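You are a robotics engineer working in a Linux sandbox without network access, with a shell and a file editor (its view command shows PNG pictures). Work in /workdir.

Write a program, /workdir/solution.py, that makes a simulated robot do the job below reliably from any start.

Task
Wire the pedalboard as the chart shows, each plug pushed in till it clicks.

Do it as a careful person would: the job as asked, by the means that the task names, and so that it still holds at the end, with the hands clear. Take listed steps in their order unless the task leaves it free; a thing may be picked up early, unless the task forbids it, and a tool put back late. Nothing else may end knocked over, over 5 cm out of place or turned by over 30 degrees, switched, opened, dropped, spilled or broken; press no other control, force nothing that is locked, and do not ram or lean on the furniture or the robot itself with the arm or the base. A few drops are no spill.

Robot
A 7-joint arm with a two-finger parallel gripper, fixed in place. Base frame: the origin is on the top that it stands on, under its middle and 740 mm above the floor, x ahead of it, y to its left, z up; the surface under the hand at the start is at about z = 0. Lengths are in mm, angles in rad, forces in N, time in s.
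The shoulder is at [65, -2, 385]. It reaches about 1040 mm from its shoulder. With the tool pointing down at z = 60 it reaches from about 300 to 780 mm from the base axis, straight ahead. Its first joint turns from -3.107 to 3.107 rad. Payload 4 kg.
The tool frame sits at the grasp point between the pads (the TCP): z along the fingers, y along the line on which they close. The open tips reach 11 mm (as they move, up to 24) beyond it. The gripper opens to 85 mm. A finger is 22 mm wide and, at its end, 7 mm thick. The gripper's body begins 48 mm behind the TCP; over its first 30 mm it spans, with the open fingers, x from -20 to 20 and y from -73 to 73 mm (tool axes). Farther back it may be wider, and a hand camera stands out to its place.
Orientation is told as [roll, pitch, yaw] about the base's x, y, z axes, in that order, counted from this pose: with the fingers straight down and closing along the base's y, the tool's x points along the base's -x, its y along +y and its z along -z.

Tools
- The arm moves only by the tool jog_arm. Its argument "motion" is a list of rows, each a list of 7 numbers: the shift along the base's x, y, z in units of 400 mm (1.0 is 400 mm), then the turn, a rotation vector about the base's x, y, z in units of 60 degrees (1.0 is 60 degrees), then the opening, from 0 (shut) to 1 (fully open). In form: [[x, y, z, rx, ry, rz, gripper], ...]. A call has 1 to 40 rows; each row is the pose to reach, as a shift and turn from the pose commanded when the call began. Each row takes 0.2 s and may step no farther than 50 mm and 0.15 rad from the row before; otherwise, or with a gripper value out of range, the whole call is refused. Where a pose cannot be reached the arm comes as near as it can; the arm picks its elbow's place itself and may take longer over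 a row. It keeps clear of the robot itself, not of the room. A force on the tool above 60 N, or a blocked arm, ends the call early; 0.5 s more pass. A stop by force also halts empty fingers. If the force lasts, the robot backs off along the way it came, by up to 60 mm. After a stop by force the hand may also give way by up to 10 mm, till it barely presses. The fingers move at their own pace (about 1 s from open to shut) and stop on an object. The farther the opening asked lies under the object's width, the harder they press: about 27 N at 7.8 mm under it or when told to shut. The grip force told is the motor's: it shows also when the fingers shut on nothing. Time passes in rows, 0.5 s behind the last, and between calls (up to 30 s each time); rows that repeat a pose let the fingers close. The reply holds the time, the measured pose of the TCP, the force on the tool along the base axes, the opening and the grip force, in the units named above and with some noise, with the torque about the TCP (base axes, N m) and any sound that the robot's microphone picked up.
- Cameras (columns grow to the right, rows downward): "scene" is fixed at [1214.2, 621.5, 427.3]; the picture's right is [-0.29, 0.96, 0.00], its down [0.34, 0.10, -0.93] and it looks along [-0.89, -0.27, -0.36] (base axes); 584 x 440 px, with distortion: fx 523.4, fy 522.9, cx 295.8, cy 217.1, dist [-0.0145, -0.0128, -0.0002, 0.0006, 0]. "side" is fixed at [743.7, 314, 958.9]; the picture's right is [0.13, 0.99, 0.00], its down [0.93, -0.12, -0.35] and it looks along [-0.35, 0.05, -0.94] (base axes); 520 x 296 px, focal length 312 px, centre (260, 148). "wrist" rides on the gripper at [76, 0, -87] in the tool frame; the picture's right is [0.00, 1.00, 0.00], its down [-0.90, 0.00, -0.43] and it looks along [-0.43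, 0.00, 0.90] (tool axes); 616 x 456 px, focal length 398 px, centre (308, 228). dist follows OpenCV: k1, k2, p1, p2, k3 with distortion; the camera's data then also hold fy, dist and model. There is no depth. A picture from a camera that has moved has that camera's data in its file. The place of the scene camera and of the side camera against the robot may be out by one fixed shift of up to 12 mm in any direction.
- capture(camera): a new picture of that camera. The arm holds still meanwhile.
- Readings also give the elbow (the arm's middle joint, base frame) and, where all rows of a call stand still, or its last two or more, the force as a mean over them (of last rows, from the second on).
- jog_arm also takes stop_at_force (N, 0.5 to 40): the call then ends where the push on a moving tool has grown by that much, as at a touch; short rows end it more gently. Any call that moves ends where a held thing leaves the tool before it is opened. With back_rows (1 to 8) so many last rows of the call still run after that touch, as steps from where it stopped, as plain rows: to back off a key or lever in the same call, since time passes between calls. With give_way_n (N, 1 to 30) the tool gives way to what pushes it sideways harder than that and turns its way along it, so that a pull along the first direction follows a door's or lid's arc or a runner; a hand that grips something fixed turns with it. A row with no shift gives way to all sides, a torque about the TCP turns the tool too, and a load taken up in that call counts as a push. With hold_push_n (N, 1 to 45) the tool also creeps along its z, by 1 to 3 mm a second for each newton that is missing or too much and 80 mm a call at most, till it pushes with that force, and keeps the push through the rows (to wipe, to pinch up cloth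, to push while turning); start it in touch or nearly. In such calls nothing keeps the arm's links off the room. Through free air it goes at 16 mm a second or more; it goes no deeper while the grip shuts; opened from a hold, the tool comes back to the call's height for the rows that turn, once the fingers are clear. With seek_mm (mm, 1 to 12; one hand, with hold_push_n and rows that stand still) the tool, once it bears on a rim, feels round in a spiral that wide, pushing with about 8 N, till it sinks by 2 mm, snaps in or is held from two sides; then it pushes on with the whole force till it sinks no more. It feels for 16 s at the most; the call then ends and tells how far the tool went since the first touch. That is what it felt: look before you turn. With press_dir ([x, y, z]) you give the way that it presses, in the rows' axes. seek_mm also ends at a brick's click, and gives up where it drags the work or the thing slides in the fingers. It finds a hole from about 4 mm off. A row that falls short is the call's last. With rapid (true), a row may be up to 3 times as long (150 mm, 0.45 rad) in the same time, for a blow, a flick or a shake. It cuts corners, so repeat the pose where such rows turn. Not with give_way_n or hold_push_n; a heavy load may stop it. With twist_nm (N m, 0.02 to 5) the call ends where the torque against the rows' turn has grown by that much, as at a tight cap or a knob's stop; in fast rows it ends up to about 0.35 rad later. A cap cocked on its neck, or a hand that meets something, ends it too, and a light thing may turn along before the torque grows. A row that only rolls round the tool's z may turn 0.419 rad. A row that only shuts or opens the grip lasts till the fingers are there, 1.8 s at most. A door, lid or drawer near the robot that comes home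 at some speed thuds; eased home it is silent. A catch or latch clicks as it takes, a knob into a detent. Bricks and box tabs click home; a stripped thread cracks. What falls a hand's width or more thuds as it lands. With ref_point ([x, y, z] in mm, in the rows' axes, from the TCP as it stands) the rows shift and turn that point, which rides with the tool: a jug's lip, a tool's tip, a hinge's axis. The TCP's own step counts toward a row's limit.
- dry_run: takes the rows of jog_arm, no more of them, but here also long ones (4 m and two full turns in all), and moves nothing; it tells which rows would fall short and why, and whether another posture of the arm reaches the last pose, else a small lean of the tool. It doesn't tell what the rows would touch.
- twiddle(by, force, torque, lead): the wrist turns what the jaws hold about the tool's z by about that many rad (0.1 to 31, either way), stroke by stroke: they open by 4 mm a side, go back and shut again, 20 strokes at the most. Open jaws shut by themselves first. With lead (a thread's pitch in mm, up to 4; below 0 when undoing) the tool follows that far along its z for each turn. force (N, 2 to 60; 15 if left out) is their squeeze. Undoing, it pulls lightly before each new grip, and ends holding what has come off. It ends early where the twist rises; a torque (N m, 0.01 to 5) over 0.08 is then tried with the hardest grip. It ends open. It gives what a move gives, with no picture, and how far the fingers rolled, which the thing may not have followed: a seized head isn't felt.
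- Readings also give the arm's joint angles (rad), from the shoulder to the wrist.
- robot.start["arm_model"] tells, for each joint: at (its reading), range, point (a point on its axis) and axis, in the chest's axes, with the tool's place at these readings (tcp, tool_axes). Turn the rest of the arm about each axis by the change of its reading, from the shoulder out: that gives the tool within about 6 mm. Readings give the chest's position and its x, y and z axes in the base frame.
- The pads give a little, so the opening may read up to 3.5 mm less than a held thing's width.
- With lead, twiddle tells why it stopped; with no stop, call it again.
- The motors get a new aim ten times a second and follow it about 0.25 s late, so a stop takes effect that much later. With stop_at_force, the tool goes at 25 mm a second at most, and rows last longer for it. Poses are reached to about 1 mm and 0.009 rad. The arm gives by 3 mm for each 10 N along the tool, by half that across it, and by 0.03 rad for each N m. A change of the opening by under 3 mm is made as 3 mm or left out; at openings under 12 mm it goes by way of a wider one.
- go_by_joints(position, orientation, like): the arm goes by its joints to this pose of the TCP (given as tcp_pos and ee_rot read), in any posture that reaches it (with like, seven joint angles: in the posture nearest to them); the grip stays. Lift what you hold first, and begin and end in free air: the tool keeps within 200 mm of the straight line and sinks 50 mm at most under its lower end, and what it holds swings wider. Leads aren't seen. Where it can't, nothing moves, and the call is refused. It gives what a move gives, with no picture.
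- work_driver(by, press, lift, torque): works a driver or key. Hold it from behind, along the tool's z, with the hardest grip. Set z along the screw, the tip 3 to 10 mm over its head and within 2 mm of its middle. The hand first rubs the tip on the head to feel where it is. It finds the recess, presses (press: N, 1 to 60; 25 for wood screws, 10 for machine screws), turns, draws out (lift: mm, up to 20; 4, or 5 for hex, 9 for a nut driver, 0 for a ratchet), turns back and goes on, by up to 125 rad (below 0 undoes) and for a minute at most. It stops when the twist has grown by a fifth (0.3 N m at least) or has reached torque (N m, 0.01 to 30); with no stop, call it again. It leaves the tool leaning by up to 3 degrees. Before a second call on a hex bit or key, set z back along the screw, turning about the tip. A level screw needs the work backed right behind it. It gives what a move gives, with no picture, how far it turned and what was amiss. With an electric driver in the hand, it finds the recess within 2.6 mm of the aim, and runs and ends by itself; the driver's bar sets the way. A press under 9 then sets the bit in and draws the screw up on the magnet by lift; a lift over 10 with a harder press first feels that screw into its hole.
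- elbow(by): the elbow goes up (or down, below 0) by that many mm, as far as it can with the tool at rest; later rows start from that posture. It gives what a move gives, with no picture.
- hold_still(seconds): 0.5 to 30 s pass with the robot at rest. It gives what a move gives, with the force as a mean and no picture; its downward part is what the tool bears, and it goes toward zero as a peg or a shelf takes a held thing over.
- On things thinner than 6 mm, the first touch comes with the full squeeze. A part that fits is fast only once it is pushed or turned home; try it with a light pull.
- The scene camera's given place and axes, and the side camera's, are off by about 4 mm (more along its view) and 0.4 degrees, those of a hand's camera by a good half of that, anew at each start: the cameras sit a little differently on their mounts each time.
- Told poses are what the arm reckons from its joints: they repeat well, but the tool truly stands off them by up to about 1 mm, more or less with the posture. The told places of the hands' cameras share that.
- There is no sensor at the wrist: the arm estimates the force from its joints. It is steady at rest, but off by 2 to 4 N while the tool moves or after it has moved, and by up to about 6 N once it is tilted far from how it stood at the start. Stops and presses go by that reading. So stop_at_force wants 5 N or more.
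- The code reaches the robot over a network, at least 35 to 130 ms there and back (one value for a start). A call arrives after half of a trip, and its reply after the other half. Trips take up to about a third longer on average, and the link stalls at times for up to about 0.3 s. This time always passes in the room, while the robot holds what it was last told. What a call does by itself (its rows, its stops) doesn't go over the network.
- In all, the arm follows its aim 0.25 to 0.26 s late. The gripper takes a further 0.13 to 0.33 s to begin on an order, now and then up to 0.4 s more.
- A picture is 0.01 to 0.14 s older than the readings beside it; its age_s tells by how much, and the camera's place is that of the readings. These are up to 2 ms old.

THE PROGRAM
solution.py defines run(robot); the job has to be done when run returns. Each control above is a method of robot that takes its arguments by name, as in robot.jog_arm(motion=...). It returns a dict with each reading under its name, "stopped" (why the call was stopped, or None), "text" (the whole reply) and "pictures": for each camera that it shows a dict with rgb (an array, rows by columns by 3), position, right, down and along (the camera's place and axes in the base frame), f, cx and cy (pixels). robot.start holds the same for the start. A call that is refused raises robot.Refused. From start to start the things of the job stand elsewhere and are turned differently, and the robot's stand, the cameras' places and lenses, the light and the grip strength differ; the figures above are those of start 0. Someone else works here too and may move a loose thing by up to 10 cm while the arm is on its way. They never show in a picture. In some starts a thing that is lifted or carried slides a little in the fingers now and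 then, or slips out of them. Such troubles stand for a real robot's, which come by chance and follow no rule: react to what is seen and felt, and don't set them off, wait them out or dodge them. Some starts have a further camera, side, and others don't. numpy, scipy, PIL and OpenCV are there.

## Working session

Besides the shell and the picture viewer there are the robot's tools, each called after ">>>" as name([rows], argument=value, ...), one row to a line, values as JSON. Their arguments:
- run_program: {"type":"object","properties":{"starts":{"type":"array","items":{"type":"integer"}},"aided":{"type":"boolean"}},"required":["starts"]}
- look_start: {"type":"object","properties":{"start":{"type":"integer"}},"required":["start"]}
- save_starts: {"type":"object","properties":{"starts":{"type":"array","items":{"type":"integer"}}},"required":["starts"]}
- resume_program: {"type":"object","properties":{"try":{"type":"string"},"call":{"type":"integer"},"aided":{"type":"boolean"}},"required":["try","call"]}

Start 0 reads:
time_s: 0.0
tcp_pos: [171.2, 415.7, 309.9]
ee_rot: [0.0, 0.0, 0.0]
contact_force: [0.0, 0.0, 0.0]
ft_torque: [0.0, 0.0, 0.0]
grip_width: 85.1
grip_force: 0.1
joint angles: [1.21, 0.389, -0.136, 1.702, 0.059, 1.054, 1.778]
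elbow: [121.0, 147.0, 773.8]
chest position: [-0.1, 0.0, 384.8]
chest axes: [[1.0, -0.0002, 0.0], [0.0002, 1.0, 0.0], [0.0, 0.0, 1.0]]
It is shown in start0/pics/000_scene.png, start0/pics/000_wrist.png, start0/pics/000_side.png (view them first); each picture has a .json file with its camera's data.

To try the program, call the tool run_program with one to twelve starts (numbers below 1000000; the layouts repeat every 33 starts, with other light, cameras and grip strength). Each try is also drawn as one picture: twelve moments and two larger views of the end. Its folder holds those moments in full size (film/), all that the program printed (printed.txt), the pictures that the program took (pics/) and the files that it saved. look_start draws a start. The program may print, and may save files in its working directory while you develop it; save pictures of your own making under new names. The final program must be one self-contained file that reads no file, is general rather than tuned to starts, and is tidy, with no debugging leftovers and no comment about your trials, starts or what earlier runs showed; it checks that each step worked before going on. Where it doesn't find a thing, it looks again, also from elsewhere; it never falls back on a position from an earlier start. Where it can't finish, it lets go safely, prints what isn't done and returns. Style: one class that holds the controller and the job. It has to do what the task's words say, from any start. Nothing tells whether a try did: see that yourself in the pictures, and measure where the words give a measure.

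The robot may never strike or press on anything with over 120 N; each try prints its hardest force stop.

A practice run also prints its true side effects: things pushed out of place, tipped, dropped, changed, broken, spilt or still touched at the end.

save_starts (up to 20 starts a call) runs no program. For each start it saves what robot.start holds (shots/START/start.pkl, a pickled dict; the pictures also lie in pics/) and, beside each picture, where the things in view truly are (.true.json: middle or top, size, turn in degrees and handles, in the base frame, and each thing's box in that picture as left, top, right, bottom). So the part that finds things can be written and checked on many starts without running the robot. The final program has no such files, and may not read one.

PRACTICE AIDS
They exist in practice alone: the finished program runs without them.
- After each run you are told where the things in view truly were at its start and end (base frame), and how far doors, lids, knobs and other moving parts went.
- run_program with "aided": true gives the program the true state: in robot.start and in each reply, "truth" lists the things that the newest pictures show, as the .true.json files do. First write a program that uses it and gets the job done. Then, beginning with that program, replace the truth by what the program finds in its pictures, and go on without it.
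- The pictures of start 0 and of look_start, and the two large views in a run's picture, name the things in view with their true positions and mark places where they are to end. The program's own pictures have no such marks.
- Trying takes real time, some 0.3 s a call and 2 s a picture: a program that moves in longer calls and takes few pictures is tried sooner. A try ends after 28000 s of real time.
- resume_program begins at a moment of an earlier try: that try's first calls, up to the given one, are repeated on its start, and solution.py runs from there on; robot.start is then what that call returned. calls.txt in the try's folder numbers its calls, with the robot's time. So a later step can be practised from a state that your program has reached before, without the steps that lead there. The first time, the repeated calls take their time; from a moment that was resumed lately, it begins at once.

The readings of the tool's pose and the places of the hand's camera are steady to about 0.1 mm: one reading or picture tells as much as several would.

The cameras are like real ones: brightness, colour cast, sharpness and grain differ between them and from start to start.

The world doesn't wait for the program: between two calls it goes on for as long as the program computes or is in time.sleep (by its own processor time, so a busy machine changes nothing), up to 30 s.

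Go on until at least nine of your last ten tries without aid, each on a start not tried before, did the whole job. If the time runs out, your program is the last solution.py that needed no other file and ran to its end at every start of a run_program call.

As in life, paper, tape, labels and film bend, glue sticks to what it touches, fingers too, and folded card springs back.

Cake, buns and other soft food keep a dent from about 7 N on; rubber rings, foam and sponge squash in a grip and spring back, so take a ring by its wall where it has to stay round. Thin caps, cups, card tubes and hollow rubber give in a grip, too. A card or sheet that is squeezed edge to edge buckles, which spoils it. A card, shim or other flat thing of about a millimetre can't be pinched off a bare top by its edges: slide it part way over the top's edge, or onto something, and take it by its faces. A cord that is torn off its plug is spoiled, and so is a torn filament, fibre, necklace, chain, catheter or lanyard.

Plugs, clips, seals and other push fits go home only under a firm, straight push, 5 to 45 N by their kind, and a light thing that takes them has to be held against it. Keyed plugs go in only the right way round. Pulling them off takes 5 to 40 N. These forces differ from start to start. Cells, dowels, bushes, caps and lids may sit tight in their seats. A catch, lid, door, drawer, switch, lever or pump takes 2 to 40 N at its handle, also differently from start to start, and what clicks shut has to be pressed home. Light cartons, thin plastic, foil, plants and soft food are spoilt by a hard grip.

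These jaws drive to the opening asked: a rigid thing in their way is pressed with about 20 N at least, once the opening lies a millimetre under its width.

```bash
cd /workdir; ls -laR . | head -50; cat start0/pics/*.json; nproc; free -g; python3 -V; pip list 2>/dev/null
```

```text
.:
total 16
drwxr-xr-x  4 agent agent 4096 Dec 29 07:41 .
drwxr-xr-x 22 root  root  4096 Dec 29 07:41 ..
drwxr-xr-x  2 agent agent 4096 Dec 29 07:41 pics
drwxr-xr-x  3 agent agent 4096 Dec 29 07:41 start0

./pics:
total 8
drwxr-xr-x 2 agent agent 4096 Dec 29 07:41 .
drwxr-xr-x 4 agent agent 4096 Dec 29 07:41 ..

./start0:
total 12
drwxr-xr-x 3 agent agent 4096 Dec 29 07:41 .
drwxr-xr-x 4 agent agent 4096 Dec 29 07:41 ..
drwxr-xr-x 2 agent agent 4096 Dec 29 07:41 pics

./start0/pics:
total 1132
drwxr-xr-x 2 agent agent   4096 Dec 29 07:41 .
drwxr-xr-x 3 agent agent   4096 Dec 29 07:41 ..
-rw-r--r-- 1 agent agent    276 Jan  1  1970 000_scene.json
-rw-r--r-- 1 agent agent 414450 Jan  1  1970 000_scene.png
-rw-r--r-- 1 agent agent    193 Jan  1  1970 000_side.json
-rw-r--r-- 1 agent agent 256656 Jan  1  1970 000_side.png
-rw-r--r-- 1 agent agent    193 Jan  1  1970 000_wrist.json
-rw-r--r-- 1 agent agent 461282 Jan  1  1970 000_wrist.png
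{"position": [1214.2, 621.5, 427.3], "right": [-0.2875, 0.9578, 0.0], "down": [0.3441, 0.1033, -0.9332], "along": [-0.8938, -0.2683, -0.3593], "f": 523.4, "cx": 295.8, "cy": 217.1, "fy": 522.9, "dist": [-0.0145, -0.0128, -0.0002, 0.0006, 0], "model": "radial", "age_s": 0.052}{"position": [743.7, 314.0, 958.9], "right": [0.1331, 0.9911, 0.0], "down": [0.927, -0.1245, -0.3538], "along": [-0.3507, 0.0471, -0.9353], "f": 311.8, "cx": 260.0, "cy": 148.0, "age_s": 0.114}{"position": [95.7, 415.4, 397.1], "right": [-0.0001, 1.0, -0.0012], "down": [0.9029, 0.0006, 0.4299], "along": [0.4299, -0.0011, -0.9029], "f": 397.8, "cx": 308.0, "cy": 228.0, "age_s": 0.038}2
               total        used        free      shared  buff/cache   available
Mem:               3           0           3           0           0           3
Swap:              0           0           0
Python 3.13.15
```

View /workdir/start0/pics/000_scene.png

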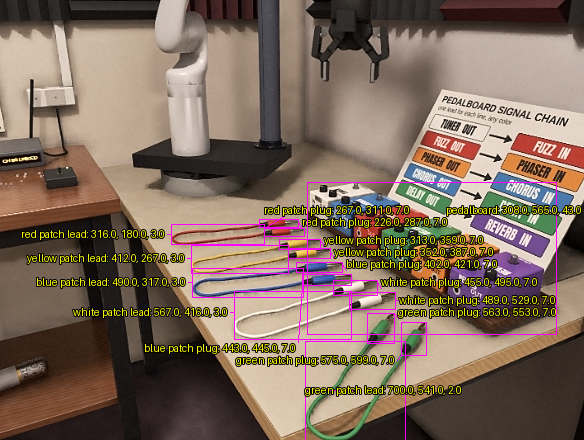

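View /workdir/start0/pics/000_wrist.png

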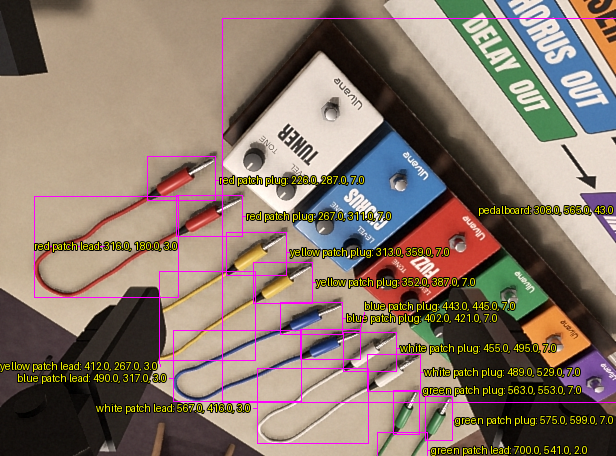

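View /workdir/start0/pics/000_side.png

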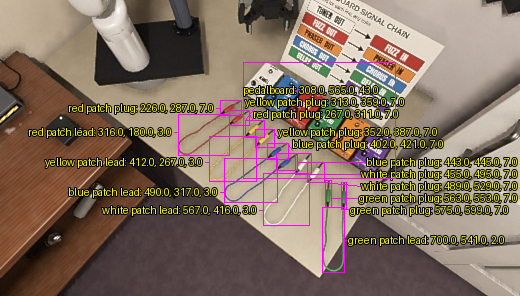

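>>> save_starts(starts=[0,1,2,3,4,5,6,7,8,9,10,11,12,13,14,15,16,17,18,19])

```text
shots/0: start.pkl, pics/000_scene.true.json, pics/000_wrist.true.json, pics/000_side.true.json
shots/1: start.pkl, pics/000_scene.true.json, pics/000_wrist.true.json, pics/000_side.true.json
shots/2: start.pkl, pics/000_scene.true.json, pics/000_wrist.true.json, pics/000_side.true.json
shots/3: start.pkl, pics/000_scene.true.json, pics/000_wrist.true.json, pics/000_side.true.json
shots/4: start.pkl, pics/000_scene.true.json, pics/000_wrist.true.json, pics/000_side.true.json
shots/5: start.pkl, pics/000_scene.true.json, pics/000_wrist.true.json, pics/000_side.true.json
shots/6: start.pkl, pics/000_scene.true.json, pics/000_wrist.true.json, pics/000_side.true.json
shots/7: start.pkl, pics/000_scene.true.json, pics/000_wrist.true.json, pics/000_side.true.json
shots/8: start.pkl, pics/000_scene.true.json, pics/000_wrist.true.json, pics/000_side.true.json
shots/9: start.pkl, pics/000_scene.true.json, pics/000_wrist.true.json, pics/000_side.true.json
shots/10: start.pkl, pics/000_scene.true.json, pics/000_wrist.true.json, pics/000_side.true.json
shots/11: start.pkl, pics/000_scene.true.json, pics/000_wrist.true.json, pics/000_side.true.json
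shots/12: start.pkl, pics/000_scene.true.json, pics/000_wrist.true.json, pics/000_side.true.json
shots/13: start.pkl, pics/000_scene.true.json, pics/000_wrist.true.json, pics/000_side.true.json
shots/14: start.pkl, pics/000_scene.true.json, pics/000_wrist.true.json, pics/000_side.true.json
shots/15: start.pkl, pics/000_scene.true.json, pics/000_wrist.true.json, pics/000_side.true.json
shots/16: start.pkl, pics/000_scene.true.json, pics/000_wrist.true.json, pics/000_side.true.json
shots/17: start.pkl, pics/000_scene.true.json, pics/000_wrist.true.json, pics/000_side.true.json
shots/18: start.pkl, pics/000_scene.true.json, pics/000_wrist.true.json, pics/000_side.true.json
shots/19: start.pkl, pics/000_scene.true.json, pics/000_wrist.true.json, pics/000_side.true.json
```

```bash
cd /workdir; ls -R shots | head -40; ls pics | head; python3 -c "import numpy, scipy, cv2, PIL; print(numpy.__version__, scipy.__version__, cv2.__version__, PIL.__version__)"; python3 -c "import matplotlib" ; fc-list | head
```

```text
shots:
0
1
10
11
12
13
14
15
16
17
18
19
2
3
4
5
6
7
8
9

shots/0:
pics
start.pkl

shots/0/pics:
000_scene.json
000_scene.png
000_scene.true.json
000_side.json
000_side.png
000_side.true.json
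000_wrist.json
000_wrist.png
000_wrist.true.json

shots/1:
pics
start.pkl
2.3.5 1.16.1 4.12.0 12.3.0Traceback (most recent call last):
  File "<string>", line 1, in <module>
    import matplotlib
ModuleNotFoundError: No module named 'matplotlib'
bash: fc-list: command not found
```

>>> save_starts(starts=[20,21,22,23,24,25,26,27,28,29,30,31,32])

```text
shots/20: start.pkl, pics/000_scene.true.json, pics/000_wrist.true.json, pics/000_side.true.json
shots/21: start.pkl, pics/000_scene.true.json, pics/000_wrist.true.json, pics/000_side.true.json
shots/22: start.pkl, pics/000_scene.true.json, pics/000_wrist.true.json, pics/000_side.true.json
shots/23: start.pkl, pics/000_scene.true.json, pics/000_wrist.true.json, pics/000_side.true.json
shots/24: start.pkl, pics/000_scene.true.json, pics/000_wrist.true.json, pics/000_side.true.json
shots/25: start.pkl, pics/000_scene.true.json, pics/000_wrist.true.json, pics/000_side.true.json
shots/26: start.pkl, pics/000_scene.true.json, pics/000_wrist.true.json, pics/000_side.true.json
shots/27: start.pkl, pics/000_scene.true.json, pics/000_wrist.true.json, pics/000_side.true.json
shots/28: start.pkl, pics/000_scene.true.json, pics/000_wrist.true.json, pics/000_side.true.json
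shots/29: start.pkl, pics/000_scene.true.json, pics/000_wrist.true.json, pics/000_side.true.json
shots/30: start.pkl, pics/000_scene.true.json, pics/000_wrist.true.json, pics/000_side.true.json
shots/31: start.pkl, pics/000_scene.true.json, pics/000_wrist.true.json, pics/000_side.true.json
shots/32: start.pkl, pics/000_scene.true.json, pics/000_wrist.true.json, pics/000_side.true.json
```

```bash
cd /workdir; cat shots/0/pics/000_scene.true.json; echo; python3 -c "
import pickle
s=pickle.load(open('shots/0/start.pkl','rb'))
for k,v in s.items():
    if k=='pictures':
        for c,p in v.items(): print(c,{a:(b.shape if hasattr(b,'shape') and b.ndim==3 else b) for a,b in p.items()})
    else: print(k,v)
"
```

```text
{"time_s": 0.0, "things": [{"name": "red patch lead", "centre": [316.0, 180.0, 3.0], "corners": [[246.0, 252.0, 7.0], [334.0, 104.0, 2.0], [373.0, 128.0, 2.0], [288.0, 276.0, 7.0]], "top_z": 7.0, "box": [171, 224, 264, 244]}, {"name": "red patch plug", "centre": [226.0, 287.0, 7.0], "size": [14.0, 14.0, 84.0], "yaw": 30.0, "tilt": 90, "foot_top_z": [0.0, 15.0], "box": [259, 219, 298, 227]}, {"name": "red patch plug", "centre": [267.0, 311.0, 7.0], "size": [14.0, 14.0, 84.0], "yaw": 30.0, "tilt": 90, "foot_top_z": [0.0, 15.0], "box": [264, 228, 304, 236]}, {"name": "yellow patch lead", "centre": [412.0, 267.0, 3.0], "corners": [[337.0, 327.0, 7.0], [441.0, 197.0, 2.0], [472.0, 220.0, 2.0], [376.0, 355.0, 7.0]], "top_z": 7.0, "box": [191, 245, 288, 273]}, {"name": "yellow patch plug", "centre": [313.0, 359.0, 7.0], "size": [14.0, 14.0, 84.0], "yaw": 37.0, "tilt": 90, "foot_top_z": [0.0, 14.0], "box": [279, 239, 320, 249]}, {"name": "yellow patch plug", "centre": [352.0, 387.0, 7.0], "size": [14.0, 14.0, 84.0], "yaw": 37.0, "tilt": 90, "foot_top_z": [0.0, 14.0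], "box": [288, 248, 330, 258]}, {"name": "blue patch lead", "centre": [490.0, 317.0, 3.0], "corners": [[422.0, 386.0, 7.0], [513.0, 239.0, 2.0], [544.0, 259.0, 2.0], [463.0, 410.0, 7.0]], "top_z": 7.0, "box": [192, 268, 303, 297]}, {"name": "blue patch plug", "centre": [402.0, 421.0, 7.0], "size": [14.0, 14.0, 84.0], "yaw": 30.0, "tilt": 90, "foot_top_z": [0.0, 15.0], "box": [296, 262, 342, 272]}, {"name": "blue patch plug", "centre": [443.0, 445.0, 7.0], "size": [14.0, 14.0, 84.0], "yaw": 30.0, "tilt": 90, "foot_top_z": [0.0, 15.0], "box": [302, 274, 351, 285]}, {"name": "white patch lead", "centre": [567.0, 416.0, 3.0], "corners": [[517.0, 500.0, 7.0], [483.0, 467.0, 7.0], [606.0, 347.0, 2.0], [631.0, 380.0, 2.0]], "top_z": 7.0, "box": [234, 291, 351, 339]}, {"name": "white patch plug", "centre": [455.0, 495.0, 7.0], "size": [14.0, 14.0, 84.0], "yaw": 44.0, "tilt": 90, "foot_top_z": [0.0, 15.0], "box": [333, 280, 377, 295]}, {"name": "white patch plug", "centre": [489.0, 529.0, 7.0], "size": [14.0, 14.0, 84.0], "yaw": 44.0, "tilt": 90, "foot_top_z": [0.0, 15.0], "box": [349, 292, 395, 309]}, {"name": "green patch lead", "centre": [700.0, 541.0, 2.0], "corners": [[613.0, 589.0, 7.0], [601.0, 543.0, 7.0], [769.0, 503.0, 2.0], [777.0, 540.0, 0.0]], "top_z": 7.0, "box": [305, 341, 405, 441]}, {"name": "green patch plug", "centre": [563.0, 553.0, 7.0], "size": [14.0, 14.0, 84.0], "yaw": 75.0, "tilt": 90, "foot_top_z": [-1.0, 15.0], "box": [367, 313, 394, 343]}, {"name": "green patch plug", "centre": [575.0, 599.0, 7.0], "size": [14.0, 14.0, 84.0], "yaw": 75.0, "tilt": 90, "foot_top_z": [-1.0, 15.0], "box": [401, 322, 426, 355]}, {"name": "pedalboard", "centre": [308.0, 565.0, 43.0], "size": [510.0, 142.0, 86.0], "yaw": 46.0, "tilt": 0, "foot_top_z": [0.0, 86.0], "box": [307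, 182, 556, 334]}]}
stopped None
text time_s: 0.0
tcp_pos: [171.2, 415.7, 309.9]
ee_rot: [0.0, 0.0, 0.0]
contact_force: [0.0, 0.0, 0.0]
ft_torque: [0.0, 0.0, 0.0]
grip_width: 85.1
grip_force: 0.1
joint angles: [1.21, 0.389, -0.136, 1.702, 0.059, 1.054, 1.778]
elbow: [121.0, 147.0, 773.8]
chest position: [-0.1, 0.0, 384.8]
chest axes: [[1.0, -0.0002, 0.0], [0.0002, 1.0, 0.0], [0.0, 0.0, 1.0]]
time_s 0.0
tcp_pos [171.2, 415.7, 309.9]
ee_rot [0.0, 0.0, 0.0]
contact_force [0.0, 0.0, 0.0]
ft_torque [0.0, 0.0, 0.0]
grip_width 85.1
grip_force 0.1
joint angles [1.21, 0.389, -0.136, 1.702, 0.059, 1.054, 1.778]
elbow [121.0, 147.0, 773.8]
chest position [-0.1, 0.0, 384.8]
chest axes [[1.0, -0.0002, 0.0], [0.0002, 1.0, 0.0], [0.0, 0.0, 1.0]]
scene {'position': array([1214.2,  621.5,  427.3]), 'right': array([-0.2875,  0.9578,  0.    ]), 'down': array([ 0.3441,  0.1033, -0.9332]), 'along': array([-0.8938, -0.2683, -0.3593]), 'f': 523.4, 'cx': 295.8, 'cy': 217.1, 'fy': 522.9, 'dist': array([-0.0145, -0.0128, -0.0002,  0.0006,  0.    ]), 'model': 'radial', 'age_s': 0.052, 'rgb': (440, 584, 3)}
wrist {'position': array([ 95.7, 415.4, 397.1]), 'right': array([-1.0e-04,  1.0e+00, -1.2e-03]), 'down': array([9.029e-01, 6.000e-04, 4.299e-01]), 'along': array([ 0.4299, -0.0011, -0.9029]), 'f': 397.8, 'cx': 308.0, 'cy': 228.0, 'age_s': 0.038, 'rgb': (456, 616, 3)}
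side {'position': array([743.7, 314. , 958.9]), 'right': array([0.1331, 0.9911, 0.    ]), 'down': array([ 0.927 , -0.1245, -0.3538]), 'along': array([-0.3507,  0.0471, -0.9353]), 'f': 311.8, 'cx': 260.0, 'cy': 148.0, 'age_s': 0.114, 'rgb': (296, 520, 3)}
arm_model {'at': [1.20899, 0.38991, -0.13544, 1.70187, 0.05899, 1.05383, 1.77832], 'range': [[-3.05433, 3.05433], [-2.19911, 2.19911], [-3.05433, 3.05433], [0.03491, 2.53073], [-3.05433, 3.05433], [-2.04204, 2.04204], [-3.05433, 3.05433]], 'point': [[60.0, 0.0, -128.3], [65.0, -1.9, 0.0], [99.3, 70.6, 194.6], [121.4, 146.9, 389.5], [152.5, 325.7, 286.8], [171.3, 415.9, 234.4], [171.1, 415.9, 67.0]], 'axis': [[0.0, 0.0, 1.0], [-0.9353, 0.3539, 0.0], [-0.1346, -0.3556, -0.9249], [-0.9709, 0.2339, 0.0513], [-0.1788, -0.8507, 0.4944], [-0.9786, 0.2057, 0.0], [0.0, 0.0001, 1.0]], 'slides': [False, False, False, False, False, False, False], 'tcp': [171.1, 415.9, -75.1], 'tool_axes': [[-1.0, -0.0003, 0.0], [-0.0003, 1.0, -0.0001], [0.0, -0.0001, -1.0]]}
```

```bash
cd /workdir; mkdir -p v; cat > mont.py <<'E'
import cv2, numpy as np, sys
def mont(ims, cols, out, labels=None, size=None):
    ims=[cv2.imread(i) if isinstance(i,str) else i for i in ims]
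    if size is None: size=(max(i.shape[1] for i in ims), max(i.shape[0] for i in ims))
    rows=(len(ims)+cols-1)//cols
    M=np.zeros((rows*size[1],cols*size[0],3),np.uint8)
    for k,i in enumerate(ims):
        if i.ndim==2: i=cv2.cvtColor(i,cv2.COLOR_GRAY2BGR)
        if i.shape[1]>size[0] or i.shape[0]>size[1]:
            s=min(size[0]/i.shape[1],size[1]/i.shape[0]); i=cv2.resize(i,None,fx=s,fy=s,interpolation=cv2.INTER_AREA)[:size[1],:size[0]]
        i=i.copy()
        if labels: cv2.putText(i,str(labels[k]),(5,20),0,0.6,(0,255,255),2)
        M[k//cols*size[1]:k//cols*size[1]+i.shape[0],k%cols*size[0]:k%cols*size[0]+i.shape[1]]=i
    cv2.imwrite(out,M)
E
python3 -c "
from mont import *
for j in range(4):
    r=list(range(j*9,min(33,j*9+9)))
    mont([f'shots/{i}/pics/000_scene.png' for i in r],3,f'v/scene{j}.png',r)
    mont([f'shots/{i}/pics/000_wrist.png' for i in r],3,f'v/wrist{j}.png',r)
import json,pickle,os
for i in range(33):
    s=pickle.load(open(f'shots/{i}/start.pkl','rb'))
    t=json.load(open(f'shots/{i}/pics/000_scene.true.json'))['things']
    b=[x for x in t if x['name']=='pedalboard']
    print(i,s['tcp_pos'],s['ee_rot'],list(s['pictures']),s['pictures']['wrist']['f'],s['pictures']['wrist']['rgb'].shape,[(x['centre'],x['size'],x['yaw']) for x in b],len(t),s['chest position'])
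"
```

```text
0 [171.2, 415.7, 309.9] [0.0, 0.0, 0.0] ['scene', 'wrist', 'side'] 397.8 (456, 616, 3) [([308.0, 565.0, 43.0], [510.0, 142.0, 86.0], 46.0)] 16 [-0.1, 0.0, 384.8]
1 [428.4, 103.0, 378.1] [0.0, -0.001, -0.002] ['scene', 'wrist', 'side'] 397.8 (456, 616, 3) [] 15 [0.0, 0.0, 384.9]
2 [226.7, 400.2, 331.8] [0.0, 0.0, 0.0] ['scene', 'wrist', 'side'] 397.8 (456, 616, 3) [] 16 [-0.1, 0.0, 384.9]
3 [320.3, 361.7, 373.4] [0.0, 0.0, 0.0] ['scene', 'wrist', 'side'] 397.8 (456, 616, 3) [([221.0, 550.0, 43.0], [510.0, 142.0, 86.0], 45.0)] 16 [0.0, 0.0, 384.8]
4 [522.1, -150.8, 319.8] [0.0, 0.0, 0.0] ['scene', 'wrist', 'side'] 397.8 (456, 616, 3) [] 15 [-0.1, 0.0, 384.7]
5 [471.1, 217.7, 356.2] [0.0, 0.0, 0.0] ['scene', 'wrist', 'side'] 397.8 (456, 616, 3) [] 15 [0.2, 0.2, 384.7]
6 [541.8, 43.4, 309.5] [0.0, -0.002, 0.0] ['scene', 'wrist', 'side'] 397.8 (456, 616, 3) [] 15 [-0.2, 0.2, 384.8]
7 [103.1, 448.1, 285.3] [0.0, 0.0, 0.0] ['scene', 'wrist', 'side'] 397.8 (456, 616, 3) [] 16 [0.1, 0.2, 384.8]
8 [473.3, 160.2, 376.6] [0.0, 0.0, 0.0] ['scene', 'wrist', 'side'] 397.8 (456, 616, 3) [([634.0, 234.0, 43.0], [510.0, 142.0, 86.0], 2.0)] 16 [-0.2, -0.1, 384.8]
9 [433.6, 256.6, 378.2] [0.0, -0.002, -0.002] ['scene', 'wrist', 'side'] 397.8 (456, 616, 3) [([377.0, 498.0, 43.0], [510.0, 142.0, 86.0], 46.0)] 16 [-0.0, -0.2, 384.9]
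10 [477.8, 128.6, 354.3] [0.0, 0.0, 0.0] ['scene', 'wrist', 'side'] 397.8 (456, 616, 3) [] 16 [0.0, -0.0, 384.8]
11 [360.1, 327.5, 319.1] [0.0, 0.0, 0.0] ['scene', 'wrist', 'side'] 397.8 (456, 616, 3) [([284.0, 422.0, 43.0], [510.0, 142.0, 86.0], 45.0)] 16 [0.1, -0.1, 384.8]
12 [487.8, 221.9, 321.2] [0.0, 0.0, -0.002] ['scene', 'wrist', 'side'] 397.8 (456, 616, 3) [([471.0, 289.0, 43.0], [510.0, 142.0, 86.0], 0.0)] 16 [0.0, -0.1, 384.8]
13 [543.4, -10.3, 269.0] [0.0, 0.0, -0.001] ['scene', 'wrist', 'side'] 397.8 (456, 616, 3) [] 15 [-0.1, 0.0, 384.8]
14 [267.4, 476.5, 291.3] [0.0, 0.0, 0.0] ['scene', 'wrist', 'side'] 397.8 (456, 616, 3) [([314.0, 511.0, 43.0], [510.0, 142.0, 86.0], 45.0)] 16 [0.2, -0.1, 384.8]
15 [520.9, 155.6, 276.8] [0.0, 0.0, 0.0] ['scene', 'wrist', 'side'] 397.8 (456, 616, 3) [([324.0, 457.0, 43.0], [510.0, 142.0, 86.0], 43.0)] 16 [-0.0, 0.1, 384.9]
16 [534.8, 86.8, 295.4] [0.0, -0.002, 0.0] ['scene', 'wrist', 'side'] 397.8 (456, 616, 3) [] 15 [-0.1, 0.0, 384.9]
17 [248.6, 464.0, 310.7] [0.0, 0.0, 0.002] ['scene', 'wrist', 'side'] 397.8 (456, 616, 3) [] 16 [-0.1, 0.0, 384.8]
18 [185.4, 420.9, 337.8] [0.0, 0.0, 0.0] ['scene', 'wrist', 'side'] 397.8 (456, 616, 3) [] 16 [0.0, -0.1, 384.7]
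19 [485.8, 173.5, 330.3] [0.0, 0.0, 0.0] ['scene', 'wrist', 'side'] 397.8 (456, 616, 3) [] 15 [-0.1, -0.2, 384.7]
20 [540.8, 54.3, 306.3] [0.0, -0.002, 0.0] ['scene', 'wrist', 'side'] 397.8 (456, 616, 3) [([503.0, 186.0, 43.0], [510.0, 142.0, 86.0], -2.0)] 16 [-0.2, -0.2, 384.8]
21 [518.9, 74.2, 276.7] [0.0, 0.0, 0.0] ['scene', 'wrist', 'side'] 397.8 (456, 616, 3) [] 15 [-0.1, -0.0, 384.9]
22 [525.9, -168.3, 281.6] [0.0, -0.002, 0.0] ['scene', 'wrist', 'side'] 397.8 (456, 616, 3) [([617.0, 93.0, 43.0], [510.0, 142.0, 86.0], 1.0)] 16 [0.0, 0.1, 384.6]
23 [267.4, 463.9, 341.8] [0.0, -0.002, 0.0] ['scene', 'wrist', 'side'] 397.8 (456, 616, 3) [] 16 [-0.1, 0.1, 384.9]
24 [483.0, 334.5, 320.7] [0.0, 0.0, 0.0] ['scene', 'wrist', 'side'] 397.8 (456, 616, 3) [([213.0, 486.0, 43.0], [510.0, 142.0, 86.0], 45.0)] 16 [0.1, 0.0, 384.8]
25 [576.8, 72.3, 287.7] [0.0, -0.002, -0.002] ['scene', 'wrist', 'side'] 397.8 (456, 616, 3) [] 15 [-0.2, -0.1, 384.8]
26 [93.3, 446.6, 370.9] [0.0, 0.0, 0.0] ['scene', 'wrist', 'side'] 397.8 (456, 616, 3) [] 16 [0.2, 0.1, 384.8]
27 [423.6, 298.1, 317.4] [0.0, 0.0, 0.0] ['scene', 'wrist', 'side'] 397.8 (456, 616, 3) [] 16 [-0.1, 0.0, 384.8]
28 [467.1, 278.1, 357.0] [0.002, 0.0, -0.004] ['scene', 'wrist', 'side'] 397.8 (456, 616, 3) [([343.0, 468.0, 43.0], [510.0, 142.0, 86.0], 43.0)] 16 [-0.1, -0.2, 384.8]
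29 [68.8, 454.9, 364.3] [0.002, 0.0, 0.0] ['scene', 'wrist', 'side'] 397.8 (456, 616, 3) [([233.0, 556.0, 43.0], [510.0, 142.0, 86.0], 46.0)] 16 [0.2, -0.1, 384.8]
30 [508.6, -192.0, 275.6] [0.0, 0.0, 0.0] ['scene', 'wrist', 'side'] 397.8 (456, 616, 3) [([649.0, 144.0, 43.0], [510.0, 142.0, 86.0], 1.0)] 16 [-0.0, 0.0, 384.8]
31 [460.0, -346.8, 357.2] [-0.002, 0.0, -0.002] ['scene', 'wrist', 'side'] 397.8 (456, 616, 3) [] 15 [0.1, -0.1, 384.9]
32 [437.4, 102.8, 338.2] [0.0, 0.001, 0.0] ['scene', 'wrist', 'side'] 397.8 (456, 616, 3) [([447.0, 437.0, 43.0], [510.0, 142.0, 86.0], 43.0)] 16 [-0.1, -0.0, 384.9]
```

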